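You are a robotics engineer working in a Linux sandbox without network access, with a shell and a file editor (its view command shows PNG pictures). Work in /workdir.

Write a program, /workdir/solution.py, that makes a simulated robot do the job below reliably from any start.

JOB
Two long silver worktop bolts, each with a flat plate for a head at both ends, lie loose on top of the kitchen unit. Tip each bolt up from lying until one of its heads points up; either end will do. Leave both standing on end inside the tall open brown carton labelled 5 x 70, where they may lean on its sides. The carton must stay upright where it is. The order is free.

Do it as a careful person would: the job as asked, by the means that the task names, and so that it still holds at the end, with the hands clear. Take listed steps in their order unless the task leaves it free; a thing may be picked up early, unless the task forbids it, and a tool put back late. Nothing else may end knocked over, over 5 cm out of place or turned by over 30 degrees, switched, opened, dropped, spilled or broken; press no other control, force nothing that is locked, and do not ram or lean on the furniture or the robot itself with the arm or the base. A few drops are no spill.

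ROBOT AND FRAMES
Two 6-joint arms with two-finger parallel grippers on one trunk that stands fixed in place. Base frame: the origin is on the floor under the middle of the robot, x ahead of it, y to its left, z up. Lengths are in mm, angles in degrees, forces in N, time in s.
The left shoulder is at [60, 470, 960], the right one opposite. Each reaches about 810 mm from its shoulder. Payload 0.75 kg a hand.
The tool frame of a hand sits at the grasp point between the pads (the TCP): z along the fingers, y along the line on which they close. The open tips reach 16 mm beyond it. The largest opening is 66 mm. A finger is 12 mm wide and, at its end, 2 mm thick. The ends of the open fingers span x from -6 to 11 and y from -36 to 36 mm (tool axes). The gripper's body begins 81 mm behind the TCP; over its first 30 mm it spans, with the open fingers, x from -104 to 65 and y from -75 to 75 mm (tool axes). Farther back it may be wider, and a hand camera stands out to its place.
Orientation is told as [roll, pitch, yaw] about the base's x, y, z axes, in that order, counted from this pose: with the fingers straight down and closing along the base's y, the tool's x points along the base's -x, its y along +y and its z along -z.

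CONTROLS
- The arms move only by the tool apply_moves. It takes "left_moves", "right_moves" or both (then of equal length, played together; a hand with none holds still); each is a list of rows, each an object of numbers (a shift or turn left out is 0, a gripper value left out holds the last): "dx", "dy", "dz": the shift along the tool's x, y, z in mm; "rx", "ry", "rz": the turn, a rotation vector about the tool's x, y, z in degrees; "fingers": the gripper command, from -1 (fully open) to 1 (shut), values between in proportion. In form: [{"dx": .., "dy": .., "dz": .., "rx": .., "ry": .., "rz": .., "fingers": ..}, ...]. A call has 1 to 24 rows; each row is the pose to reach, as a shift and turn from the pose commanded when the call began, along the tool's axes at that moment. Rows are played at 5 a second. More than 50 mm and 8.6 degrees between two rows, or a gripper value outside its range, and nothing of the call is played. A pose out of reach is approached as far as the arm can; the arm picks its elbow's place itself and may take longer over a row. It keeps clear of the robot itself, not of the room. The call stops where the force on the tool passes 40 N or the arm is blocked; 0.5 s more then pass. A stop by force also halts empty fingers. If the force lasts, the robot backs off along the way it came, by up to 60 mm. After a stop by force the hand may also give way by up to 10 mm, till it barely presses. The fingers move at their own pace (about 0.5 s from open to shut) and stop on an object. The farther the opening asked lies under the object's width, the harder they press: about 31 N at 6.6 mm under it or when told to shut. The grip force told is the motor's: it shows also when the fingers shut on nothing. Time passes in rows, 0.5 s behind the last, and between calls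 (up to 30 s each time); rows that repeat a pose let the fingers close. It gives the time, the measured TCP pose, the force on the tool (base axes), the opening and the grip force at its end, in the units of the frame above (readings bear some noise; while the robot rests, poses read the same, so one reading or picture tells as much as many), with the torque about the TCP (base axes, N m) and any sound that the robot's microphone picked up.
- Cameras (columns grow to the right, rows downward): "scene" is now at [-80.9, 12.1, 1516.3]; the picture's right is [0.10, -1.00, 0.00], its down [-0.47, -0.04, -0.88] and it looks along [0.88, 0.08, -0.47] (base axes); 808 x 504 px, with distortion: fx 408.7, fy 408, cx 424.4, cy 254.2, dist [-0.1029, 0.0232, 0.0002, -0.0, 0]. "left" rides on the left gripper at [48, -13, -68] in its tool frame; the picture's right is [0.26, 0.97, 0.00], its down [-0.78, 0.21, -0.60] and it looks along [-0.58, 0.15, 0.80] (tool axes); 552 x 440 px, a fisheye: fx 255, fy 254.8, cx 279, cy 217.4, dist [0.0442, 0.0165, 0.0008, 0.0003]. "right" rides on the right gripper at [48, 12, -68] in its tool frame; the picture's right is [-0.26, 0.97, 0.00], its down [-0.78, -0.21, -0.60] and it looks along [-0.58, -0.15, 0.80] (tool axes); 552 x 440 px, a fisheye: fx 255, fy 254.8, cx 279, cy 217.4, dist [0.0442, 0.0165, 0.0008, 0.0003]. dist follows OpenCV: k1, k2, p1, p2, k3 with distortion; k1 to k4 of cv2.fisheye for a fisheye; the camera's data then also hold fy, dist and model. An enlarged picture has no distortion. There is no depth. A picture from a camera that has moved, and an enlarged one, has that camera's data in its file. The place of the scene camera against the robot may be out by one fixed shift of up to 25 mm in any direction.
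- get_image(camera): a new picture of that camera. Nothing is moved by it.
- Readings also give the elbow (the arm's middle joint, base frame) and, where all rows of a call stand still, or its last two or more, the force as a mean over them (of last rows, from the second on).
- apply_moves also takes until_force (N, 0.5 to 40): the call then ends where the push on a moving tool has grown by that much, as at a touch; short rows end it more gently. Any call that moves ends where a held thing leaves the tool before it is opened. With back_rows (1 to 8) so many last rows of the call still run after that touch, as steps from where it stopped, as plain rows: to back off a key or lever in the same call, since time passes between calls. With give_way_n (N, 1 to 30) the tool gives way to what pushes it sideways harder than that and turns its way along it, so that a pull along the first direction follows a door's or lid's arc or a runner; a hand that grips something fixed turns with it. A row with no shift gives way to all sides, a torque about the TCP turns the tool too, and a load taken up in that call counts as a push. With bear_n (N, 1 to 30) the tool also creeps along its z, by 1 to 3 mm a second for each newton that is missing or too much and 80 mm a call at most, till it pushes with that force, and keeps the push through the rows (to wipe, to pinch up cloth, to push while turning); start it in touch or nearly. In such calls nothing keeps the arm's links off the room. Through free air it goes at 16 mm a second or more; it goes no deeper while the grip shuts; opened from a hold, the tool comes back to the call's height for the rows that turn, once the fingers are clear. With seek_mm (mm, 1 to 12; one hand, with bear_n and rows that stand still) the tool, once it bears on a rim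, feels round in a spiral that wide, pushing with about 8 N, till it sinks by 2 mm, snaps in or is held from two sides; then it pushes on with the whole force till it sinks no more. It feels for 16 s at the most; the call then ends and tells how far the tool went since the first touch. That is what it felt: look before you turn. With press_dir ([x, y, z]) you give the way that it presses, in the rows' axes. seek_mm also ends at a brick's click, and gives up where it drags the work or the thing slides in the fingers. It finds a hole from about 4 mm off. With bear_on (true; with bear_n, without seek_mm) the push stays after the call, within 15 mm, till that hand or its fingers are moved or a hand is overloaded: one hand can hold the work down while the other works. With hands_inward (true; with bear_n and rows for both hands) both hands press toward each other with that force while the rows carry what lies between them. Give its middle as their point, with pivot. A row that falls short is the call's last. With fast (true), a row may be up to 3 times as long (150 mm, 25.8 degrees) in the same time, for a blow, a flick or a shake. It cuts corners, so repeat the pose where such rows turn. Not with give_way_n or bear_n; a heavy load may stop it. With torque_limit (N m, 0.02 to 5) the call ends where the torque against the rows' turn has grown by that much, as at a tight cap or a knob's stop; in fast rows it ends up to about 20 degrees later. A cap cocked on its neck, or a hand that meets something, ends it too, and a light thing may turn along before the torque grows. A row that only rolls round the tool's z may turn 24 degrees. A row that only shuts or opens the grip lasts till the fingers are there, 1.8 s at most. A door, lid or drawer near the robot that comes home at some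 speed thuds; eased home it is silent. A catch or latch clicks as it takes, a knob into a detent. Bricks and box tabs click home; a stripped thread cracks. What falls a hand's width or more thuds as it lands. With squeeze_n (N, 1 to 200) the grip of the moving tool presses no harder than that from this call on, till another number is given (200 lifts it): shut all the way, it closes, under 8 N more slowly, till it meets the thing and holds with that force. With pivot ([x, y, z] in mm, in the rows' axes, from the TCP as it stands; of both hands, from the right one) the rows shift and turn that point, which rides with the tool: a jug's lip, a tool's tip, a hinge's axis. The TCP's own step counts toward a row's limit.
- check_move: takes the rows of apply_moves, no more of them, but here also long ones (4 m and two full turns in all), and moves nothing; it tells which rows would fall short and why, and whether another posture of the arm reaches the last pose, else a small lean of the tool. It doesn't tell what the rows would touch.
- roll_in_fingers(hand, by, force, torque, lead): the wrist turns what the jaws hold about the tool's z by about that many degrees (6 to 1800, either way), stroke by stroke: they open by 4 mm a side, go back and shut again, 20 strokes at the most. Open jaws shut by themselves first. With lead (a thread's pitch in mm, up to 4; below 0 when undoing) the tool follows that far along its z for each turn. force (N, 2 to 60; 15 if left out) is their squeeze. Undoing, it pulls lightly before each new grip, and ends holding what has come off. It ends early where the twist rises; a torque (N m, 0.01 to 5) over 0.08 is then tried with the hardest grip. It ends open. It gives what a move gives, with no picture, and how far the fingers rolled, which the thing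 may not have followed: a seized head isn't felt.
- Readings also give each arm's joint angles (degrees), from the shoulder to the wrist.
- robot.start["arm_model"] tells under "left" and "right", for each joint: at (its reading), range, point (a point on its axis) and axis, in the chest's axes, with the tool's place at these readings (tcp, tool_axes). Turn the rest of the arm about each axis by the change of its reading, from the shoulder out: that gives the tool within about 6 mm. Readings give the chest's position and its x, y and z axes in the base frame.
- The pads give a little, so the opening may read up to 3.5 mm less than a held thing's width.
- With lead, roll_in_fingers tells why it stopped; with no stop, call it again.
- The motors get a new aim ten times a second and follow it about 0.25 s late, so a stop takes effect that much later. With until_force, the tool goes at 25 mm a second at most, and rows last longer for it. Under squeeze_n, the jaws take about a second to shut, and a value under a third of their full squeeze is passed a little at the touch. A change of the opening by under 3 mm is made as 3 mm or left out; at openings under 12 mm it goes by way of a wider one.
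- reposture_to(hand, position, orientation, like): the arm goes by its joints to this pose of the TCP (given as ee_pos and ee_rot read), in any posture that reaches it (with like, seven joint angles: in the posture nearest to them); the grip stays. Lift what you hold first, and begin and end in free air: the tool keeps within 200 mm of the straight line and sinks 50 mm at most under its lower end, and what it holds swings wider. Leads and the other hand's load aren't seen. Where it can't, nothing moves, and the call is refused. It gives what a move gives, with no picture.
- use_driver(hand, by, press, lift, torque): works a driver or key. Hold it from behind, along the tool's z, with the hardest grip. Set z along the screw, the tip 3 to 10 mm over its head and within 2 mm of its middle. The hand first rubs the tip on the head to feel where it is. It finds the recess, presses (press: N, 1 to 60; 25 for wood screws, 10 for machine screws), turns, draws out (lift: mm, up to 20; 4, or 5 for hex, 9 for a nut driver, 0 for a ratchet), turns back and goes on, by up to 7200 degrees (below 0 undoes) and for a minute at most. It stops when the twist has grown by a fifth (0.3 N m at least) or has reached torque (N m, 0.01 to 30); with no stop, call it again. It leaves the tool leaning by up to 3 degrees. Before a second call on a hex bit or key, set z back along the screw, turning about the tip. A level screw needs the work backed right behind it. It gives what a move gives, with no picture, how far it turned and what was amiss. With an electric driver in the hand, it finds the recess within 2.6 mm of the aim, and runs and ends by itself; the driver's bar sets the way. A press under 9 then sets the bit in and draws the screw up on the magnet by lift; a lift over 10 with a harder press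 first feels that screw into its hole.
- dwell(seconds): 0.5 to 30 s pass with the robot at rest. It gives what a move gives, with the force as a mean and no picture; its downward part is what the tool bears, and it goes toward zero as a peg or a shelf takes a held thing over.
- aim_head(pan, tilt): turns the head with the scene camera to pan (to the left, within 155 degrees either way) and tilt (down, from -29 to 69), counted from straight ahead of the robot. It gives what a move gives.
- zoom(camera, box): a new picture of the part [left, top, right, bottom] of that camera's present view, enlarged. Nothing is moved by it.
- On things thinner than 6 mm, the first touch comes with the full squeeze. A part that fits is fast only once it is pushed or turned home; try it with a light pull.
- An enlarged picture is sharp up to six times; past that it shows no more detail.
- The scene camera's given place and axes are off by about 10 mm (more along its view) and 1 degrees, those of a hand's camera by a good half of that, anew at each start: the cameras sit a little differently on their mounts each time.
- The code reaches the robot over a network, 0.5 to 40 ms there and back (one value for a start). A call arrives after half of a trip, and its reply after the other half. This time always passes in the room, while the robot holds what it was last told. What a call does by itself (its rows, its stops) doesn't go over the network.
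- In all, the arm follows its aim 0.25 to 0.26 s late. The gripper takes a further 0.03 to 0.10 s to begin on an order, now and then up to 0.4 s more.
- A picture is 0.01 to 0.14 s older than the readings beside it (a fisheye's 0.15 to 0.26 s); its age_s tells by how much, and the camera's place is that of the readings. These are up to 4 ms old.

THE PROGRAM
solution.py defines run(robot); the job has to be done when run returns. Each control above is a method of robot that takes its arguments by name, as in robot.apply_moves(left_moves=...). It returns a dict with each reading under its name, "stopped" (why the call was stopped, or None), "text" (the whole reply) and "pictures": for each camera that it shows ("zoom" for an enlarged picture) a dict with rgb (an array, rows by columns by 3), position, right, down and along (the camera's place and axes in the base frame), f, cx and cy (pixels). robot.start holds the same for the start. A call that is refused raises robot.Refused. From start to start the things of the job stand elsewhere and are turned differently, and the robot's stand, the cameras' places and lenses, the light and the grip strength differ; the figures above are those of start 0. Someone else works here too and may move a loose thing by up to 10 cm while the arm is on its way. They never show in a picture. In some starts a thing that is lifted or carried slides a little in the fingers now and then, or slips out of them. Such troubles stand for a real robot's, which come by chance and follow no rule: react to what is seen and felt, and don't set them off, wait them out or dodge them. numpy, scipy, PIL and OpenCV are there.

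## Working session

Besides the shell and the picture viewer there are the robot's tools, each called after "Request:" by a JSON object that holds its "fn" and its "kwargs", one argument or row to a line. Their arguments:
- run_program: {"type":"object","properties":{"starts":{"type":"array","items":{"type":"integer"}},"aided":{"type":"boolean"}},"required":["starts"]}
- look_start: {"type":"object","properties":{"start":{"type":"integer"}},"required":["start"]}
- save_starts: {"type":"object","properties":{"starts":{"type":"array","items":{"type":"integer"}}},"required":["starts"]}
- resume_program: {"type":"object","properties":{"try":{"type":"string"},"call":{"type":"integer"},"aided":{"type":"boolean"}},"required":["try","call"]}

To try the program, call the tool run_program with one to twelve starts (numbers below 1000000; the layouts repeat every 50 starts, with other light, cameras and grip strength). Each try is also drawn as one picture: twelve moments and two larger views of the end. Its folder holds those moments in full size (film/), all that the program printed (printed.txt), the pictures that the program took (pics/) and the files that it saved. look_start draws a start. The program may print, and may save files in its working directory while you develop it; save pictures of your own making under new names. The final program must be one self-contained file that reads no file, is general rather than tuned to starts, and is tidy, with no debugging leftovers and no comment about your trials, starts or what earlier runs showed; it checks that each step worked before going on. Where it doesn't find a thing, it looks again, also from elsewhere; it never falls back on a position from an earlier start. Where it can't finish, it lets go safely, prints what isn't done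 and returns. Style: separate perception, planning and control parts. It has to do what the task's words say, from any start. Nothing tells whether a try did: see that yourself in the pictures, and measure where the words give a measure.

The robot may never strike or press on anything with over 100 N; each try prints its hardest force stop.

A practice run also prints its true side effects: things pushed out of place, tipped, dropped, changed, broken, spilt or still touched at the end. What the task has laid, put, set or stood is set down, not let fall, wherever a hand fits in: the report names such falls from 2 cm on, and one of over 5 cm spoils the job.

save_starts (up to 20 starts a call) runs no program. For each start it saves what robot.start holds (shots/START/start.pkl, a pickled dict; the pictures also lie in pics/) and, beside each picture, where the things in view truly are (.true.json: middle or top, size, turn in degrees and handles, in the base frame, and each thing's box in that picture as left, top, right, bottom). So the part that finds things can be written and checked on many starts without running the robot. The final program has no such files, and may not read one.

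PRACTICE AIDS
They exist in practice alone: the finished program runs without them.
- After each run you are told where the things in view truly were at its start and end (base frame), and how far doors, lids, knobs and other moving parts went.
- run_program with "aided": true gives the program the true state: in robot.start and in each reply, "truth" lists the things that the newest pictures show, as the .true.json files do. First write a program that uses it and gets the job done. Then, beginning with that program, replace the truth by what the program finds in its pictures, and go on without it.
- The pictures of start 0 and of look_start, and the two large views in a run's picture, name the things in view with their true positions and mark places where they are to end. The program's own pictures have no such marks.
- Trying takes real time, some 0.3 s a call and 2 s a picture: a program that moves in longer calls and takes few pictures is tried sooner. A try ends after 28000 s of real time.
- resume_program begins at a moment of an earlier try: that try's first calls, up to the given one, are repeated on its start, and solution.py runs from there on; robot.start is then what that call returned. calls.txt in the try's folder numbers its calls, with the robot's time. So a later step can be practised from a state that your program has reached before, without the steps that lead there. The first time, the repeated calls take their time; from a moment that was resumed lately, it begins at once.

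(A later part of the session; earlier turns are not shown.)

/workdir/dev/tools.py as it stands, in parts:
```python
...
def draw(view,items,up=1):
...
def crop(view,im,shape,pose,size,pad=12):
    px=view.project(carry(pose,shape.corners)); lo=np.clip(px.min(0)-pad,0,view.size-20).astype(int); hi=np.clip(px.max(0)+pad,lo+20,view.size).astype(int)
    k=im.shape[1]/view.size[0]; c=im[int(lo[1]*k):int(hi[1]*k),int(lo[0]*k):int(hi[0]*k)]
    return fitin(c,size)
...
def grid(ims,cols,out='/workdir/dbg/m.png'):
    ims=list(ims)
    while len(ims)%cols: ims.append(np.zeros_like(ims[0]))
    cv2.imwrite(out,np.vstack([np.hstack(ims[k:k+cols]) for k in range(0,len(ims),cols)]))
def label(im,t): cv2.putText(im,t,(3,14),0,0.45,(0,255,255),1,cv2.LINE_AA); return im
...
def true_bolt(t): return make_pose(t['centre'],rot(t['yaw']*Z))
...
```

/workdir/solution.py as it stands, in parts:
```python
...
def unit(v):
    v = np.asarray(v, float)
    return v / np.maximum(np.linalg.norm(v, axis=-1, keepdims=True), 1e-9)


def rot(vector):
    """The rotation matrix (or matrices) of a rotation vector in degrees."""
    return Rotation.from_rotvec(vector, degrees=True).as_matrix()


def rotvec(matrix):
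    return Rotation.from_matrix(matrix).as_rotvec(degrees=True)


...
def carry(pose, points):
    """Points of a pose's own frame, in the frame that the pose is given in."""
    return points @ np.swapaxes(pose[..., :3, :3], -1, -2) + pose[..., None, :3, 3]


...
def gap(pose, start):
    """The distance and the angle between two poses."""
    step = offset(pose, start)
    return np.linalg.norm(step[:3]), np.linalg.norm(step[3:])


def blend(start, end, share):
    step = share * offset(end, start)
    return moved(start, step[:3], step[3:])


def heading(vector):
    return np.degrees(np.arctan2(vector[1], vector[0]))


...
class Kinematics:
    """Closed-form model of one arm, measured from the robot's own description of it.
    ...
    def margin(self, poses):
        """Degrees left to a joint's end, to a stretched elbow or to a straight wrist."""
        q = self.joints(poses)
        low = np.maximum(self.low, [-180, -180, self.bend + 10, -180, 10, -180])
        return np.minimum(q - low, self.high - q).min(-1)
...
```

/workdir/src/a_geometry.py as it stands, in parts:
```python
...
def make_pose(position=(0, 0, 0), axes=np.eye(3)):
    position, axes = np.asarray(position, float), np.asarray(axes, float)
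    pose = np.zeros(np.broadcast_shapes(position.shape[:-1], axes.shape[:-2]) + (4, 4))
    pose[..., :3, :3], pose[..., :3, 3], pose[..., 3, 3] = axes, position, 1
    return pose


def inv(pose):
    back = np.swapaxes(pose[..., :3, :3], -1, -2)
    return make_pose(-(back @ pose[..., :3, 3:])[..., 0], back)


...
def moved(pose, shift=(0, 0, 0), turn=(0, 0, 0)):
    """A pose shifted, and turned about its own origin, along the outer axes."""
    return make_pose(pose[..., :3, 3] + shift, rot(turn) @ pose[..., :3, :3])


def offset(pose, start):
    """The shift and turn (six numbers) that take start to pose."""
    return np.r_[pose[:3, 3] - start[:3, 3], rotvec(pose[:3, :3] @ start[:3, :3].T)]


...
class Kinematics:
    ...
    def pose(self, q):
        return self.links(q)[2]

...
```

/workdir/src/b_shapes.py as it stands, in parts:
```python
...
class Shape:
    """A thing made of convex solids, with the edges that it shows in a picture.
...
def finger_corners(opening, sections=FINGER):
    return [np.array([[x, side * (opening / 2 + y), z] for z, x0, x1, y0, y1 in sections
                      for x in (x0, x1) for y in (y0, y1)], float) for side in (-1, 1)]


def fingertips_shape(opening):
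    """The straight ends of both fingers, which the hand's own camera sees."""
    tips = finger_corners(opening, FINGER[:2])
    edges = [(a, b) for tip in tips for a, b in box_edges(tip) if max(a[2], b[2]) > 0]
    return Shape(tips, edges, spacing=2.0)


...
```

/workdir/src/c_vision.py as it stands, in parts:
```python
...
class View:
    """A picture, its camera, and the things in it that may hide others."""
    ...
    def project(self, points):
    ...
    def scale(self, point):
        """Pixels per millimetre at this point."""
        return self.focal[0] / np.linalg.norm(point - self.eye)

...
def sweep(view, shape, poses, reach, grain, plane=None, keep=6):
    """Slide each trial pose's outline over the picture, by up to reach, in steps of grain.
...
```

```bash
cd /workdir; cat dev/exp4.py dev/exp5run.py dev/t6b.py dev/t3.py dev/t4.py dev/t5.py
```

```text
import pickle
R0=np.diag([-1.,1,-1])
class Arm:
    def __init__(s,robot,side):
        s.robot,s.side=robot,side; s.last=robot.start; s.kin=Kinematics(robot.start,side); s.cmd=s.meas(); s.home=s.cmd; s.f=-1; s.log=[]
    def meas(s): return make_pose(s.last[s.side+'_ee_pos'],Rotation.from_euler('xyz',s.last[s.side+'_ee_rot'],degrees=True).as_matrix()@R0)
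    def play(s,poses,hold=1):
        poses=list(poses)+[poses[-1]]*hold
        while poses:
            ch,poses=poses[:22],poses[22:]; rows=[]
            for P in ch:
                D=inv(s.cmd)@P; rows.append(dict(zip(['dx','dy','dz','rx','ry','rz','fingers'],map(float,[*D[:3,3],*rotvec(D[:3,:3]),s.f]))))
            s.last=s.robot.apply_moves(**{s.side+'_moves':rows}); s.cmd=ch[-1]
            if s.last['stopped'] or 'out of reach' in s.last['text']: print('STOP',s.last['text'][-500:]); s.cmd=s.meas(); break
        s.log.append((s.kin.joints(s.cmd),s.kin.joints(s.meas()),s.last[s.side+'_ft_force'],s.last[s.side+'_grip_width'],s.last['clock']))
    def line(s,P,step=25,hold=1):
        d,a=gap(P,s.cmd); n=int(max(d/step,a/7))+1
        s.play([blend(s.cmd,P,k/n) for k in range(1,n+1)],hold)
    def joint(s,P):
        q0,q1=s.kin.joints(s.cmd),s.kin.joints(P)
        for n in range(1,200):
            ps=s.kin.pose(q0+np.linspace(0,1,n+1)[:,None]*(q1-q0)); g=np.array([gap(a,b) for a,b in zip(ps,ps[1:])]).max(0)
            if g[0]<35 and g[1]<8: break
        s.play(list(ps[1:]))
    def settle(s,P,n=2):
        for k in range(n):
            e=offset(P,s.meas())
            if np.linalg.norm(e[:3])<1: break
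            s.line(moved(s.cmd,e[:3],e[3:]))
def proj(pic,P):
    P=np.atleast_2d(P)-pic['position']; C=np.c_[P@pic['right'],P@pic['down'],P@pic['along']]
    K=np.array([[pic['f'],0,pic['cx']],[0,pic.get('fy',pic['f']),pic['cy']],[0,0,1.]])
    if pic.get('model')=='fisheye': return cv2.fisheye.distortPoints((C[:,:2]/C[:,2:])[None],K,np.array(pic['dist']))[0]
    return cv2.projectPoints(C,np.zeros(3),np.zeros(3),K,np.array(pic.get('dist',np.zeros(5)),float))[0][:,0]
DATA=[]
def keep(r,tag,arms):
    p=list(r['pictures'].values())[0]
    DATA.append(dict(tag=tag,pic=p,truth=r.get('truth'),hands={a.side:(a.meas(),a.last[a.side+'_grip_width']) for a in arms})); return p
def zoom_at(robot,pic,P,hw,hh,cam,tag,arms):
    u,v=proj(pic,P)[0]; k=pic['f']/np.linalg.norm(np.asarray(P)-pic['position']); H,W=pic['rgb'].shape[:2]
    return keep(robot.zoom(camera=cam,box=[max(0,int(u-hw*k)),max(0,int(v-hh*k)),min(W,int(u+hw*k)),min(H,int(v+hh*k))]),tag,arms)
def end_grip(b,sgn,t=30):
    a=level(b['yaw']); plate=56
    if a[1]*sgn<0: a=-a; plate=63
    t=np.radians(t); z=-np.cos(t)*Z-np.sin(t)*a; x=-np.cos(t)*a+np.sin(t)*Z
    G=np.array(b['centre'])+a*(plate+1.5+8*np.cos(t)+16*np.sin(t))+Z*(16*np.cos(t)+2*np.sin(t)+1-8)
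    return make_pose(G,np.column_stack([x,np.cross(z,x),z])),a
def run(robot):
    th=robot.start['truth']; arms=[Arm(robot,'left'),Arm(robot,'right')]
    bs=sorted([t for t in th if 'bolt' in t['name']],key=lambda t:-t['centre'][1]); c=[t for t in th if 'box' in t['name']][0]
    pan=heading(np.array(c['centre'])-[-200,0,0])
    for dp in (25,-25,0):
        robot.aim_head(pan=pan+dp,tilt=42); pic=keep(robot.get_image(camera='scene'),'scene',arms)
        zoom_at(robot,pic,c['centre'],90,125,'scene','carton',arms)
    for dy in (230,-230): zoom_at(robot,pic,np.array([c['centre'][0],c['centre'][1]+dy,950]),215,90,'scene','rail',arms)
    for A,b,sgn in zip(arms,bs,(1,-1)):
        G,a=end_grip(b,sgn,30); m=min(A.kin.margin(moved(G,h*Z)) for h in (0,80,140))
        if m<=3: continue
        A.joint(moved(G,130*Z))
        for h,fw,half,at in ((110,25,100,0),(50,0,65,35),(20,0,50,45)):
            P=moved(G,h*Z-fw*a); A.line(P); A.settle(P,1)
            hp=keep(robot.get_image(camera=A.side),A.side+'_hover%d'%h,arms)
            zoom_at(robot,hp,np.array(b['centre'])+a*at,half,half,A.side,A.side+'_zoom%d'%h,arms)
        A.line(moved(G,140*Z+20*a)); A.joint(A.home)
    pickle.dump(dict(data=DATA,logs={a.side:a.log for a in arms},start=robot.start),open('data.pkl','wb'))
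from tools import *
ims=[]
TIPS=fingertips_shape(66)
for s in (0,1,3,6,7,8):
    d=pickle.load(open(f'../runs/007_start{s}/data.pkl','rb'))
    for side in ('left','right'):
        xs=[x for x in d['data'] if x['tag'].startswith(side)]
        if not xs: continue
        vs=[]
        for x in xs:
            v=View(x['pic']); v.pose=inv(x['hands'][side][0])@v.pose; vs.append(v)
        c=sweep(vs[0],TIPS,[make_pose(dz*vs[0].pose[:3,2]) for dz in range(-12,13,3)],14,0.5,None,4)
        f=max((Fit(TIPS,vs,P,[5,5,5,.5,.5,.5],np.eye(4)) for P in c),key=lambda f:f.score)
        for k in (0,2):
            x=xs[k]; H=x['hands'][side][0]
            for v in vs[k:k+2]: v.pose=H@inv(f.pose)@v.pose; v.blockers=[(Shape(finger_corners(66)),H,1.0)]
            bs=[t for t in x['truth'] if 'bolt' in t['name']]; b=min(bs,key=lambda t:np.linalg.norm(t['centre']-H[:3,3])); T=true_bolt(b)
            out=[]
            for use in ([vs[k]],vs[k:k+2]):
                t0=time.time()
                c=sweep(vs[k],BOLT,[moved(T,turn=a*Z,shift=dz*Z) for a in (-6,-3,0,3,6) for dz in (-12,-6,0,6,12)],25,0.8,Z,6)
                g=max((Fit(BOLT,use,P,[15,15,15,4,4,4],T) for P in c),key=lambda f:f.score)
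                E=offset(T@inv(g.pose)@H,H); out.append(f"{E.round(1)} {g.score:.2f}")
            if (s,side[0],k) in [(7,'r',2),(6,'l',0),(6,'r',2),(0,'r',0)]: ims+=[crop(v,draw(v,[(BOLT,g.pose)],3),BOLT,g.pose,(420,520)) for v in vs[k:k+2]]
            if 0: print(s,side[0],k,round(f.score,2),*out,round(time.time()-t0,1))
grid(ims,4)
from tools import *
def bshape(p):
    r,x1,x2,pt,pw,ph,ne,nr,nang=p
    H=np.array([pt,pw,ph]); plates=[box_corners(x*X-H,x*X+H) for x in (x1,x2)]
    nut=[ring(x,nr,6)@rot(nang*X) for x in (x1+pt,ne)]
    ends=[ring(x,r,8) for x in (-75,75)]
    edges=box_edges(plates[0])+box_edges(plates[1])+list(zip(*nut))+loop(nut[1])+loop(ends[0])+loop(ends[1])
    return Shape(plates+[np.vstack(nut),np.vstack(ends)],edges,[(-75,75,r)],3.0)
V=[]
for s in (0,1,3,6,7,8):
    d=pickle.load(open(f'../runs/007_start{s}/data.pkl','rb'))
    bs=sorted([t for t in d['start']['truth'] if 'bolt' in t['name']],key=lambda t:-t['centre'][1])
    for b,x in zip(bs,[x for x in d['data'] if x['tag']=='bolt']):
        v=View(x['pic']); T=true_bolt(b); t0=time.time()
        c=sweep(v,BOLT,[moved(T,turn=a*Z,shift=dz*Z) for a in (-3,-1,1,3) for dz in (-30,-15,0,15)],45,0.8,Z,4)
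        f=max((Fit(BOLT,[v],p,[50,50,50,3,3,10]) for p in c),key=lambda f:f.score)
        print(s,offset(f.pose,T),round(f.score,2),f.count,round(time.time()-t0,2)); V.append([v,f.pose,T])
def ev(p,upd=False):
    S=bshape(p); tot=0
    for it in V:
        f=Fit(S,[it[0]],it[1],[50,50,50,3,3,10],reaches=(2,1.5,1,1) if upd else (1.2,1,1)); tot+=f.score
        if upd: it[1]=f.pose
    return tot/len(V)
p=np.array([3,54.5,-61.5,1.5,15,8,69,5.77,0]); print(ev(p),ev(p+np.eye(9)[8]*30))
if ev(p+np.eye(9)[8]*30)>ev(p): p[8]=30
for step in (0.5,0.5,0.5,0.25,0.25,0.12):
    ev(p,True); best=ev(p)
    for i in range(8):
        for sg in (1,-1):
            q=p.copy(); q[i]+=sg*step*(0.5 if i in(0,3) else 1); e=ev(q)
            if e>best: best,p=e,q; break
    print(p,best,flush=True)
S=bshape(p)
grid([crop(v,draw(v,[(S,P)],2),S,P,(900,330)) for v,P,T in V[:8]],2)
from tools import *
def fshape(p,opening):
    x0,x1,t,a0,a1,i0,i1,o0,o1=p; D=36
    sol=[];edges=[]
    for sd in (-1,1):
        c=np.array([[x+D*k*a,sd*(opening/2+y+D*k*b),16-D*k] for x,a,ys in ((x0,-a0,((0,i0),(t,o0))),(x1,a1,((0,i1),(t,o1)))) for y,b in ys for k in (0,1)])
        sol.append(c); edges+=[(a,b) for a,b in box_edges(c) if max(a[2],b[2])>0]
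    return Shape(sol,edges,spacing=2.0)
p=np.array([-2,8,2,0.40,0.24,0.09,0.09,0.44,0.44])
if __name__=='__main__':
    ims=[]
    for s in (6,8):
        d=pickle.load(open(f'../runs/007_start{s}/data.pkl','rb'))
        for x in d['data']:
            if 'hover25' in x['tag']:
                side=x['tag'].split('_')[0]; H,w=x['hands'][side]; v=View(x['pic']); v.pose=inv(H)@v.pose; S=fshape(p,w)
                print(v.pose[:3,3])
                c=sweep(v,S,[make_pose(dz*v.pose[:3,2]) for dz in range(-12,13,3)],14,0.5,None,4)
                f=max((Fit(S,[v],P,[5,5,5,.6,.6,.6],np.eye(4)) for P in c),key=lambda f:f.score); print(offset(f.pose,np.eye(4)),f.score)
                v.rgb=(255*(v.rgb/255.)**0.55).astype(np.uint8)
                ims.append(draw(v,[(S,f.pose)],1.7)[150:600])
    grid(ims,2)
from tools import *
from t4 import fshape,p
V=[]
def add(pic,H,w,tag):
    v=View(pic); v.pose=inv(H)@v.pose; S=fshape(p,66)
    c=sweep(v,S,[make_pose(dz*v.pose[:3,2]) for dz in range(-12,13,3)],14,0.5,None,4)
    f=max((Fit(S,[v],P,[5,5,5,.5,.5,.5],np.eye(4)) for P in c),key=lambda f:f.score); v.maps={}; V.append([v,f.pose,tag,f.score])
for s in range(30):
    st=pickle.load(open(f'../shots/{s}/start.pkl','rb'))
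    for side in ('left','right'): add(st['pictures'][side],read_pose(st,side),66,(s,side,'start'))
for s in (0,1,3,6,7,8):
    d=pickle.load(open(f'../runs/007_start{s}/data.pkl','rb'))
    for x in d['data']:
        if 'hover' in x['tag']: side=x['tag'].split('_')[0]; add(x['pic'],*x['hands'][side],(s,side,x['tag'][-7:]))
print(np.percentile([v[3] for v in V],[0,10,50,90]))
def ev(p,upd=False):
    S=fshape(p,66); tot=0
    for it in V:
        f=Fit(S,[it[0]],it[1],[5,5,5,.5,.5,.5],np.eye(4),reaches=(3,2,1.5,1,1) if upd else (1.2,1,1)); tot+=f.score
        if upd: it[1]=f.pose; it[3]=f.score
    return tot/len(V)
sc=np.array([1,1,1,.03,.03,.03,.03,.03,.03])
for step in (1,1,1,0.5,0.5,0.5,0.25,0.25):
    ev(p,True); best=ev(p)
    for i in (0,1,2,3,4,5,6,8):
        for sg in (1,-1):
            q=p.copy(); q[i]+=sg*step*sc[i]; e=ev(q)
            if e>best: best,p=e,q; break
    print(p.round(3).tolist(),best,flush=True)
ev(p,True)
E=np.array([offset(v[1],np.eye(4)) for v in V[:60]]); print('mean',E.mean(0),'median',np.median(E,0),'sd',E.std(0))
for v in sorted(V,key=lambda v:v[2]):
    if v[2][0] in (0,6,8): print(v[2],offset(v[1],np.eye(4)),round(v[3],2))
```

View /workdir/start0/pics/000_scene.png

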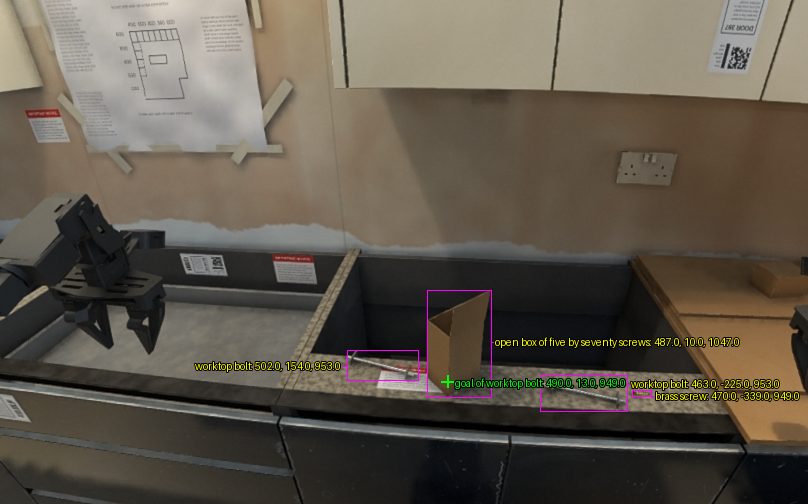

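```bash
cd /workdir/dev; cat > t7.py <<'EOF'
from tools import *
ims=[]
TIPS=fingertips_shape(66)
for s in (2,5,9,10,11,12,13,56):
    d=pickle.load(open(f'../runs/008_start{s}/data.pkl','rb'))
    for side in ('left','right'):
        xs=[x for x in d['data'] if x['tag'].startswith(side)]
        if not xs: continue
        vs=[]
        for x in xs:
            v=View(x['pic']); v.pose=inv(x['hands'][side][0])@v.pose; vs.append(v)
        c=sweep(vs[0],TIPS,[make_pose(dz*vs[0].pose[:3,2]) for dz in range(-12,13,3)],14,0.5,None,4)
        f=max((Fit(TIPS,vs,P,[5,5,5,.5,.5,.5],np.eye(4)) for P in c),key=lambda f:f.score)
        for k in (0,2,4):
            x=xs[k]; H=x['hands'][side][0]
            for v in vs[k:k+2]: v.pose=H@inv(f.pose)@v.pose; v.blockers=[(Shape(finger_corners(66)),H,1.0)]
            bs=[t for t in x['truth'] if 'bolt' in t['name']]
            if not bs: print('none'); continue
            b=min(bs,key=lambda t:np.linalg.norm(t['centre']-H[:3,3])); T=true_bolt(b)
            out=[]
            for use in ([vs[k]],vs[k:k+2]):
                t0=time.time()
                c=sweep(use[-1],BOLT,[moved(T,turn=a*Z,shift=dz*Z) for a in (-6,-3,0,3,6) for dz in (-12,-6,0,6,12)],25,0.8,Z,8)
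                if not c: continue
                g=max((Fit(BOLT,use,P,[15,15,15,4,4,4],T) for P in c),key=lambda f:f.score)
                E=offset(T@inv(g.pose)@H,H); out.append(f"{E.round(1)} {g.score:.2f}")
            if k==0: ims+=[label(crop(v,draw(v,[(BOLT,g.pose)],2),BOLT,g.pose,(240,400)),f'{s}{side[0]}') for v in vs[k+1:k+2]]
            print(s,side[0],k,round(f.score,2),*out,round(time.time()-t0,1))
grid(ims,7)
EOF
python t7.py
```

```text
2 l 0 0.65 [-1.2  5.9 -5.4 -1.2 -0.2  1.1] 0.64 [-0.6  3.2 -4.  -0.  -0.1  0.9] 0.64 0.4
2 l 2 0.65 [-1.4  1.8 -2.4  0.9 -0.9  2.3] 0.61 [ 0.1  1.6 -4.   0.7  0.5  1. ] 0.69 0.5
2 l 4 0.65 [-0.3  2.9 -2.5 -1.7 -0.5  1.4] 0.74 [-0.2  2.5 -4.8 -0.9  0.3  1.2] 0.71 0.3
2 r 0 0.56 [ 2.9 -4.  -3.5  1.5  0.8 -1.2] 0.66 [ 1.9  0.5  0.2 -0.6 -0.  -0.9] 0.66 0.5
2 r 2 0.56 [ 0.8  1.   3.4 -2.3 -0.7 -0.7] 0.65 [ 0.8  2.7  0.7 -3.8 -0.3 -0.7] 0.63 0.4
2 r 4 0.56 [ 0.7  0.2  3.6 -3.6 -0.1 -0.5] 0.68 [-0.7 -0.7  0.  -1.1 -2.4 -0.7] 0.62 0.3
5 l 0 0.61 [ 0.3  1.5 -2.6 -1.6 -0.8 -1.8] 0.64 [ 0.7 -0.6 -0.9 -0.6 -0.8 -1.8] 0.64 0.4
5 l 2 0.61 [-0.7 -2.1 -2.3 -0.  -0.7 -1. ] 0.58 [ 0.8 -3.4  0.3  1.3 -0.4 -1.6] 0.61 0.3
5 l 4 0.61 [-0.6 -2.4 -0.6  0.6 -0.7 -1.3] 0.60 [ 0.4 -2.5  0.5  1.2 -0.4 -1.7] 0.63 0.3
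5 r 0 0.64 [ 1.4  3.5  6.7  1.5  0.9 -1.8] 0.63 [-0.6  1.9  4.7  2.5  0.3 -2.1] 0.65 0.4
5 r 2 0.64 [ 3.9  4.8 18.3 -2.5  0.9 -2.1] 0.65 [ 4.9  4.9 18.3 -2.4  1.6 -2. ] 0.62 0.4
5 r 4 0.64 [ 3.9  0.2  6.3  2.1 -0.3 -1.7] 0.63 [ 4.4  4.5  6.9 -6.4  1.3 -3.1] 0.54 0.3
9 l 0 0.64 [-0.3  4.7 -5.3  0.8  0.3 -0.2] 0.62 [ 3.2  2.  -1.9  2.3  1.8 -0.2] 0.64 0.4
9 l 2 0.64 [ 0.   3.9 -2.8 -0.2 -0.5 -0.4] 0.65 [ 2.1  2.  -0.7  1.8  1.4 -0.6] 0.65 0.4
9 l 4 0.64 [ 0.5  2.3 -2.2 -0.  -0.2 -0.4] 0.63 [ 1.8  1.3 -0.8  2.5  1.7 -0.9] 0.61 0.3
9 r 0 0.66 [ 3.2 -0.5  6.7  1.8  3.1 -1.3] 0.66 [ 4.2  1.7  6.7  1.   3.7 -1.2] 0.64 0.5
9 r 2 0.66 [ 5.4  1.9  7.7  1.6  3.  -0.9] 0.60 [ 0.9  1.7  9.1  0.7  0.8 -1.6] 0.57 0.4
9 r 4 0.66 [ 2.8  0.1  8.1  1.9  2.1 -2. ] 0.67 [ 2.1  0.6  8.4  1.2  0.7 -1.5] 0.64 0.3
10 l 0 0.46 [-0.6 -2.7 -3.1  5.  -2.8 -0.5] 0.65 [ 4.5  3.1 -5.4  2.8 -0.5 -0.2] 0.67 0.4
10 l 2 0.46 [ 2.  -1.1 -1.3  5.2 -0.4 -0.9] 0.70 [ 0.4 -1.5  0.3  5.  -2.  -0.9] 0.68 0.4
10 l 4 0.46 [ 0.9 -0.7  0.2  4.3 -1.5 -1.3] 0.69 [ 3.1 -1.7  1.2  5.5 -0.7 -1.5] 0.60 0.3
10 r 0 0.67 [ 0.8  1.9 -1.2 -1.4 -0.3  0.8] 0.59 [ 3.3 -0.2 -3.7 -0.6  1.1  0.4] 0.59 0.5
10 r 2 0.67 [-0.6  0.8 -1.4 -0.7 -0.9  0.9] 0.60 [ 0.3  0.5  1.8  0.1 -0.3  2.6] 0.52 0.4
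10 r 4 0.67 [-0.1  0.5  1.3 -0.2 -0.2  0.8] 0.55 [ 0.2  0.9  1.2 -0.1 -0.2  2.6] 0.47 0.3
11 l 0 0.63 [ 0.8 -0.8 -2.8 -1.1 -0.   0.9] 0.69 [ 0.9 -1.3 -2.1 -1.  -0.1  1. ] 0.68 0.4
11 l 2 0.63 [-1.  -4.1 -1.7  2.7 -1.2  0.5] 0.67 [-1.2 -4.  -2.4  2.5 -1.7  0.5] 0.63 0.4
11 l 4 0.63 [-0.6 -3.4 -0.2  4.7 -1.3  0.2] 0.65 [-0.2 -1.7 -1.2 -1.1  0.2  0.7] 0.62 0.3
11 r 0 0.63 [1.  4.3 5.5 0.1 1.1 0.5] 0.64 [2.9 4.4 4.8 0.3 2.  0.3] 0.65 0.4
11 r 2 0.63 [ 1.5  3.9  5.6 -0.4  0.1  0.2] 0.56 [2.1 6.1 4.8 0.  1.2 0. ] 0.58 0.5
11 r 4 0.63 [ 2.7  3.5  4.3 -1.   0.8  0.1] 0.60 [ 2.4  3.8  2.  -1.7  1.   0.3] 0.61 0.3
12 l 0 0.67 [ 1.4  1.3 -5.1  0.4 -2.2  0.8] 0.58 [ 3.2 -3.  -1.6  2.6 -1.6  0.5] 0.57 0.5
12 l 2 0.67 [-0.2 -2.3 -2.7  2.8 -1.6 -0.4] 0.62 [ 0.5 -2.2 -2.3  2.9 -1.2 -0.6] 0.57 0.4
12 l 4 0.67 [-1.7 -2.3 -3.9  0.8 -0.9 -0.6] 0.57 [-1.8 -0.6 -4.5 -2.3 -1.2  0. ] 0.47 0.4
12 r 0 0.65 [ 6.1  0.8  4.4 -0.   1.7  2.4] 0.63 [ 2.2  3.4  5.  -1.2 -0.5  2.6] 0.64 0.4
12 r 2 0.65 [ 2.7  2.3  3.7 -2.1  0.5  3.7] 0.59 [ 4.   2.1  2.2 -1.7  2.1  3.6] 0.60 0.4
12 r 4 0.65 [ 1.3  0.1  3.1  0.5 -0.2  2.3] 0.62 [ 0.4  1.   1.9 -1.1 -1.5  2.4] 0.62 0.4
13 l 0 0.66 [-0.1  6.1 -9.9  0.8  0.6 -1.8] 0.61 [-0.2  3.3 -7.4  2.2  0.3 -2. ] 0.57 0.4
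13 l 2 0.66 [ 0.2  4.2 -5.3 -1.5  2.5 -2.4] 0.57 [-0.4  3.9 -5.3 -1.3  1.5 -2.3] 0.59 0.4
13 l 4 0.66 [-1.7  1.7 -5.6 -1.5  2.1 -2.7] 0.66 [-2.2  1.3 -6.2 -0.6  0.2 -2.5] 0.58 0.3
13 r 0 0.52 [ 5.1  1.5  0.2  1.6 -0.2  2.7] 0.63 [ 4.1  2.9  1.7  1.  -0.9  3. ] 0.60 0.4
13 r 2 0.52 [ 3.1  4.6  4.2 -2.6 -1.   4. ] 0.68 [ 3.   3.1  6.7 -1.3 -0.9  3.4] 0.56 0.4
13 r 4 0.52 [ 2.2  3.1  3.3 -3.7 -0.2  3.8] 0.63 [ 1.9  1.4  1.8  0.4 -0.2  3. ] 0.58 0.3
56 l 0 0.67 [ 0.6  2.8 -6.4  0.2 -1.7 -0.5] 0.62 [-0.4  1.5 -6.   0.7 -2.4 -0.6] 0.61 0.4
56 l 2 0.67 [ 1.4 -1.9 -3.9  3.5  0.3 -1.5] 0.67 [ 1.9 -1.3 -2.3  2.9  0.6 -1.4] 0.62 0.3
56 l 4 0.67 [-0.5 -1.2 -1.2  5.1 -0.6 -2. ] 0.69 [ 7.  -0.8 19.7  5.5 -1.2 -1.5] 0.64 0.3
56 r 0 0.53 [ 2.3  3.9 -1.5 -0.4  0.8 -1.8] 0.60 [ 2.7  4.9 -0.5 -0.8  1.  -1.8] 0.65 0.4
56 r 2 0.53 [ 3.9  2.6 -0.5  0.   2.1 -2.1] 0.58 [ 1.3  2.5 -2.7  0.5 -0.4 -0.8] 0.57 0.4
56 r 4 0.53 [ 3.1  2.8 -1.2 -0.7  2.4 -2. ] 0.61 [ 2.5  2.5 -1.2  0.2  0.7 -2.1] 0.64 0.3
```

View /workdir/dbg/m.png

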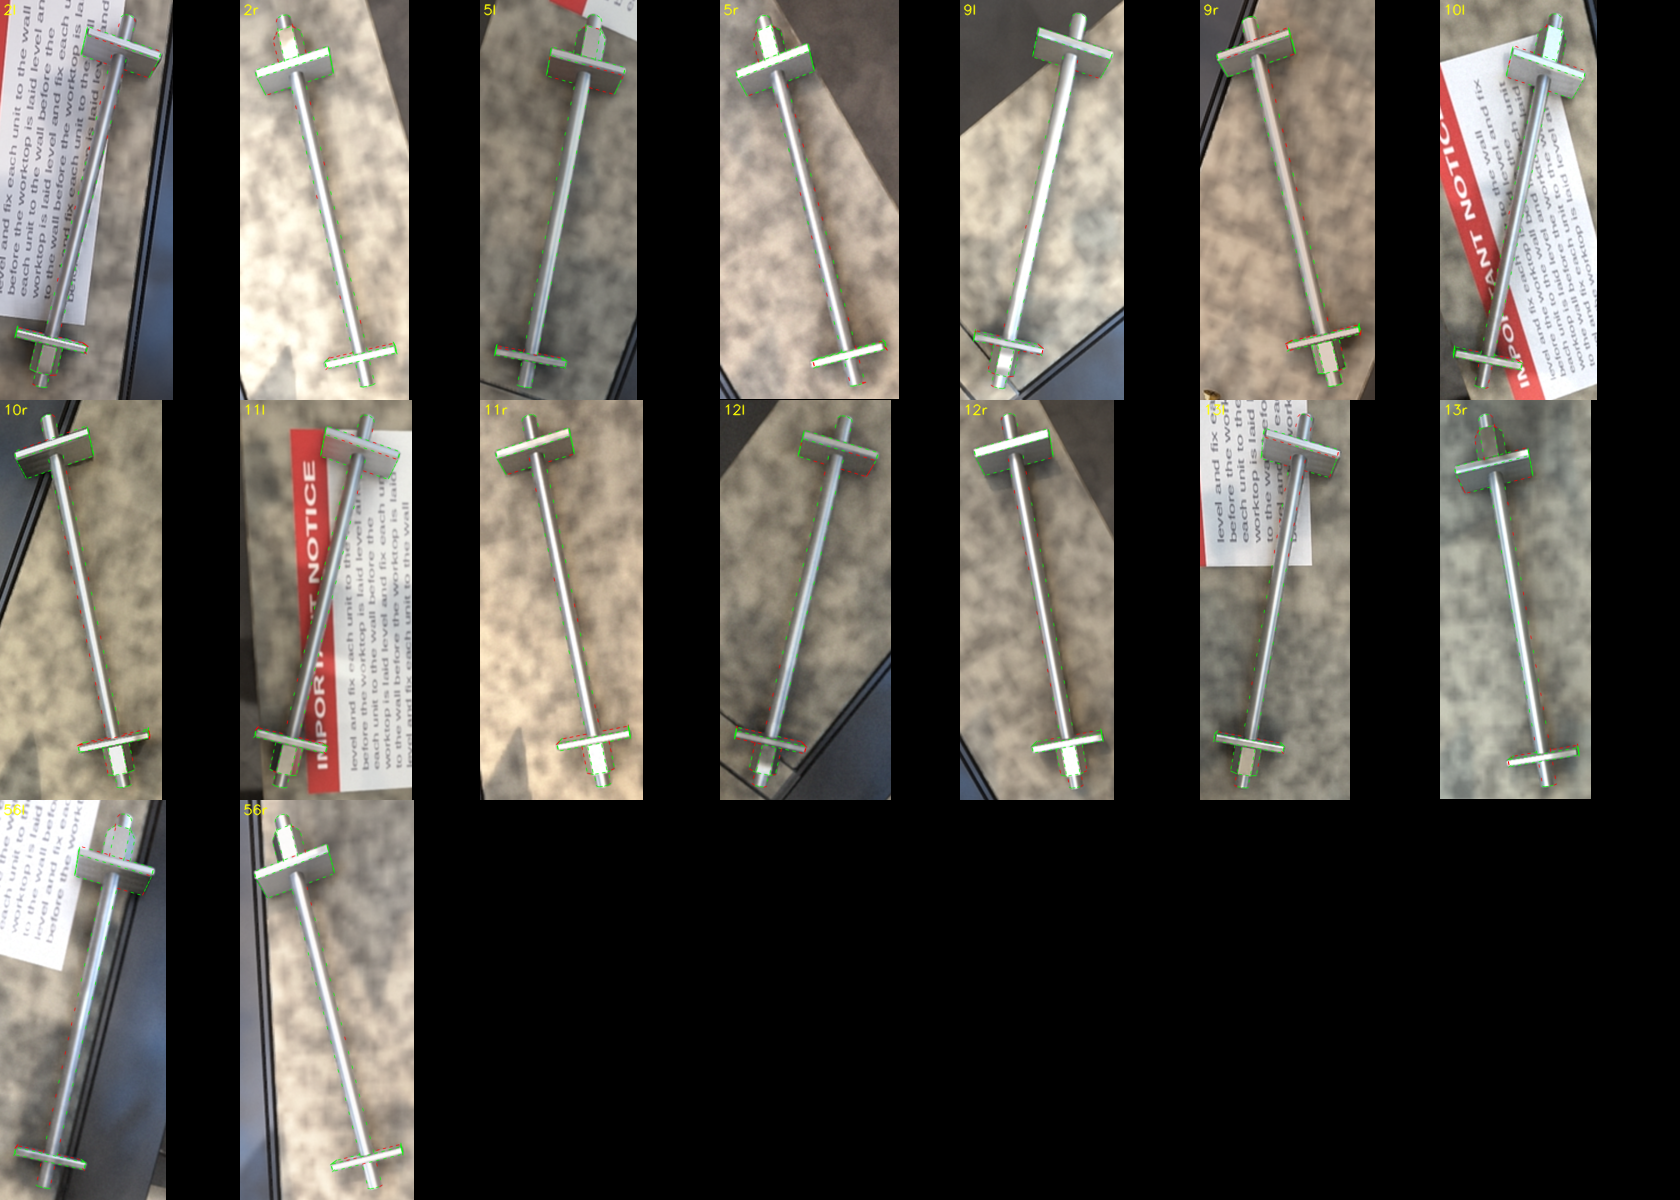

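```bash
cd /workdir
cat > src/f_control.py <<'EOF'


# ======================================================================================
# Control
# ======================================================================================

TOOL_DOWN = np.diag([-1.0, 1.0, -1.0])
FULL_OPENING = 66.0
JOINT_FRICTION = np.array([0.17, 0.9, 0.5, 0.25, 0.25, 0.25])   # lead that gets a joint going
JOINT_SAG = np.array([0.0, -0.7, 0.15, 0.0, 0.0, 0.0])


class Setback(Exception):
    """A step did not work out."""


class Arm:
    """One soft arm. Its poses are in the scene camera's frame: the readings plus a shift."""

    def __init__(self, robot, side):
        self.robot, self.side = robot, side
        self.model = Kinematics(robot.start, side)
        self.shift = np.zeros(3)
        self.fingers = -1.0
        self.note(robot.start)
        self.restart()
        self.home = self.joints

    def note(self, reply):
        axes = Rotation.from_euler("xyz", reply[f"{self.side}_ee_rot"], degrees=True).as_matrix()
        self.reading = make_pose(reply[f"{self.side}_ee_pos"], axes @ TOOL_DOWN)
        self.joints = self.model.joints(self.reading)
        self.opening = reply[f"{self.side}_grip_width"]
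        self.force = np.array(reply[f"{self.side}_ft_force"])

    def restart(self):
        """Take up the command from where the arm stands."""
        self.command, self.aim = self.reading, self.joints
        self.lead, self.trim = np.zeros(6), -JOINT_SAG

    @property
    def pose(self):
        return moved(self.reading, self.shift)

    def joints_for(self, poses):
        return self.model.joints(moved(poses, -self.shift))

    def play(self, commands):
        """Send command poses as rows, split so that none is too long."""
        poses = []
        for last, pose in zip([self.command] + commands, commands):
            parts = int(max(np.divide(gap(pose, last), (48, 8.3)))) + 1
            poses += [blend(last, pose, (k + 1) / parts) for k in range(parts)]
        for first in range(0, len(poses), 24):
            steps = inv(self.command) @ np.array(poses[first:first + 24])
            rows = [dict(zip(("dx", "dy", "dz", "rx", "ry", "rz", "fingers"),
                             map(float, (*step[:3, 3], *rotvec(step[:3, :3]), self.fingers))))
                    for step in steps]
            reply = self.robot.apply_moves(**{f"{self.side}_moves": rows})
            self.note(reply)
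            if reply["stopped"] or "out of reach" in reply["text"]:
                self.restart()
                raise Setback(f"the {self.side} arm was stopped: {reply['text']}")
            self.command = self.command @ steps[-1]

    def follow(self, path):
        """Run through these joint angles, each joint's command leading it by its friction."""
        commands = []
        for joints in path:
            self.lead = np.clip(self.lead + 8 * (joints - self.aim), -JOINT_FRICTION, JOINT_FRICTION)
            self.aim = joints
            commands.append(self.model.pose(joints + self.lead + self.trim + JOINT_SAG))
        self.play(commands + commands[-1:])

    def swing(self, joints):
        """Go to these joint angles, all joints evenly."""
        shares = np.linspace(0, 1, 200)[:, None]
        path = self.aim + shares * (joints - self.aim)
        poses = self.model.pose(path)
        effort = np.cumsum([0] + [max(np.divide(gap(a, b), (30, 7))) for a, b in zip(poses, poses[1:])])
        marks = np.linspace(0, effort[-1], int(effort[-1]) + 2)[1:]
        self.follow(path[np.minimum(np.searchsorted(effort, marks), len(path) - 1)])

    def glide(self, pose, step=20.0):
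        """Go straight to this pose, by so many millimetres a row."""
        start = moved(self.model.pose(self.aim), self.shift)
        rows = int(max(np.divide(gap(pose, start), (step, step / 4)))) + 1
        self.follow(self.joints_for(np.array([blend(start, pose, (k + 1) / rows) for k in range(rows)])))

    def settle(self, within=1.5, tries=3):
        """In free air: trim the command till the arm reads what it aims at."""
        for _ in range(tries):
            if np.less(gap(self.reading, self.model.pose(self.aim)), (within, 1.5)).all():
                break
            miss = self.aim - self.joints
            lead = np.clip(self.lead + 4 * miss, -JOINT_FRICTION, JOINT_FRICTION)
            self.lead, self.trim = lead, self.trim + miss
            self.follow([self.aim])

    def grip(self, opening):
        self.fingers = 1 - 2 * opening / FULL_OPENING
        self.play([self.command] * 4)
EOF
cat > dev/exp6run.py <<'EOF'

import pickle
DATA=[]
def stub_grip(end,t):
    """hand pose in the bolt's frame"""
    a=end*X; t=np.radians(t); z=-np.cos(t)*Z-np.sin(t)*a; x=-np.cos(t)*a+np.sin(t)*Z
    G=a*(abs(PLATE_X[end])+1.5+8*np.cos(t)+16*np.sin(t))+Z*(16*np.cos(t)+2*np.sin(t)-7.6)
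    return make_pose(G,np.column_stack([x,np.cross(z,x),z]))
def true_bolt(t): return make_pose(t['centre'],rot(t['yaw']*Z))
def shot(robot,cam,tag,arms,box=None):
    r=robot.get_image(camera=cam) if box is None else robot.zoom(camera=cam,box=box)
    p=list(r['pictures'].values())[0]
    DATA.append(dict(tag=tag,pic=p,truth=r.get('truth'),hands={a.side:(a.reading,a.opening) for a in arms})); return View(p)
def box_of(view,pts,pad):
    px=view.project(pts); k=view.scale(pts.mean(0))*pad
    return [int(v) for v in np.r_[np.clip(px.min(0)-k,0,view.size-20),np.clip(px.max(0)+k,20,view.size)]]
def tb(near):
    bs=[t for t in DATA[-1]['truth'] if 'bolt' in t['name']]
    return min(bs,key=lambda t:np.linalg.norm(t['centre']-near)) if bs else None
def hand_look(robot,A,arms,B,tag,end,first):
    v=shot(robot,A.side,tag,arms); fix=A.pose@A.mount@inv(A.reading); v.pose=fix@v.pose
    pts=carry(B,np.array([[end*75,0,0],[-end*(75 if first else 10),0,0.]]))
    z=shot(robot,A.side,tag+'z',arms,box_of(v,pts,35 if first else 22)); z.pose=fix@z.pose
    for w in (v,z): w.blockers=[(Shape(finger_corners(A.opening)),A.pose,1.0)]
    if first:
        c=sweep(z,BOLT,[moved(B,turn=a*Z,shift=dz*Z) for a in (-6,-3,0,3,6) for dz in (-12,-6,0,6,12)],25,0.8,Z,8)
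        g=max((Fit(BOLT,[v,z],P,[15,15,15,4,4,4],B) for P in c),key=lambda f:f.score)
    else:
        c=sweep(z,BOLT,[moved(B,turn=a*Z,shift=dz*Z) for a in (-2,0,2) for dz in (-3,0,3)],10,0.5,Z,5)+[B]
        g=max((Fit(BOLT,[v,z],P,[4,4,2,1.5,1.5,2],B) for P in c),key=lambda f:f.score)
    print(tag,'score',round(g.score,2),offset(g.pose,B).round(1))
    return g.pose
def miss(A): return offset(A.reading,A.model.pose(A.aim)).round(1)
def run(robot):
    np.set_printoptions(precision=1,suppress=True,linewidth=170)
    th=robot.start['truth']; arms=[Arm(robot,'left'),Arm(robot,'right')]
    bs=sorted([t for t in th if 'bolt' in t['name']],key=lambda t:-t['centre'][1]); c=[t for t in th if 'box' in t['name']][0]
    pan=heading(np.array(c['centre'])-[-200,0,0]); robot.aim_head(pan=pan,tilt=38)
    TIPS=fingertips_shape(66)
    for A,b,sgn in zip(arms,bs,(1,-1)):
      try:
        v=View(robot.start['pictures'][A.side]); v.pose=inv(A.reading)@v.pose
        cs=sweep(v,TIPS,[make_pose(dz*v.pose[:3,2]) for dz in range(-12,13,3)],14,0.5,None,4)
        f=max((Fit(TIPS,[v],P,[5,5,5,.5,.5,.5],np.eye(4)) for P in cs),key=lambda f:f.score); A.mount=inv(f.pose)
        B=true_bolt(b); end=1 if B[1,0]*sgn>0 else -1; G=stub_grip(end,25)
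        m=min(A.model.margin(moved(B@G,h*Z)) for h in (0,80,140)); print(A.side,'end',end,'margin',m)
        if m<=3: continue
        A.swing(A.joints_for(moved(B@G,130*Z))); print('miss',miss(A))
        shot(robot,'scene','scene',arms); B=true_bolt(tb(B[:3,3]))
        A.glide(moved(B@G,110*Z-25*end*B[:3,0])); print('miss',miss(A))
        B=hand_look(robot,A,arms,B,A.side+'110',end,True)
        A.fingers=1-2*22/66
        A.glide(moved(B@G,45*Z+14*end*B[:3,0])); print('miss',miss(A))
        B=hand_look(robot,A,arms,B,A.side+'45',end,False)
        A.glide(moved(B@G,18*Z+9*end*B[:3,0]),10); print('miss',miss(A)); A.settle(); print('settled',miss(A))
        B=hand_look(robot,A,arms,B,A.side+'18',end,False)
        A.glide(moved(B@G,-2*Z),6); print('down miss',miss(A),A.force)
        B=hand_look(robot,A,arms,B,A.side+'0',end,False); print('hand in bolt frame',offset(inv(B)@A.pose,G))
        A.grip(0); print('width',A.opening)
        B=hand_look(robot,A,arms,B,A.side+'shut',end,False); held=inv(A.pose)@B
        A.glide(moved(A.pose,40*Z),8); print('lift miss',miss(A),A.opening)
        B=hand_look(robot,A,arms,A.pose@held,A.side+'up',end,False); print(tb(B[:3,3]))
        sv=shot(robot,'scene','scene',arms); shot(robot,'scene','lifted',arms,box_of(sv,carry(B,BOLT.corners),60))
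        robot.dwell(seconds=10)
        B=hand_look(robot,A,arms,A.pose@held,A.side+'up2',end,False); print(tb(B[:3,3]))
        A.glide(moved(A.pose,180*Z),15)
        toward=unit((A.model.shoulder-A.pose[:3,3])*[1,1,0]); t=np.radians(25)
        z=-np.cos(t)*toward-np.sin(t)*Z; x=np.sin(t)*toward-np.cos(t)*Z
        P=make_pose(A.pose[:3,3],np.column_stack([x,np.cross(z,x),z])); print('joints',A.aim,A.joints_for(P),A.model.margin(P))
        A.swing(A.joints_for(P)); print('miss',miss(A),A.opening)
        B=hand_look(robot,A,arms,A.pose@held,A.side+'hang',end,False); print(tb(B[:3,3]))
        sv=shot(robot,'scene','scene',arms); shot(robot,'scene','hang',arms,box_of(sv,carry(B,BOLT.corners),60))
      except Setback as e: print(e)
    pickle.dump(dict(data=DATA,start=robot.start),open('data.pkl','wb'))
EOF
cat src/*.py dev/exp6run.py > solution.py
```

```text
(no output)
```

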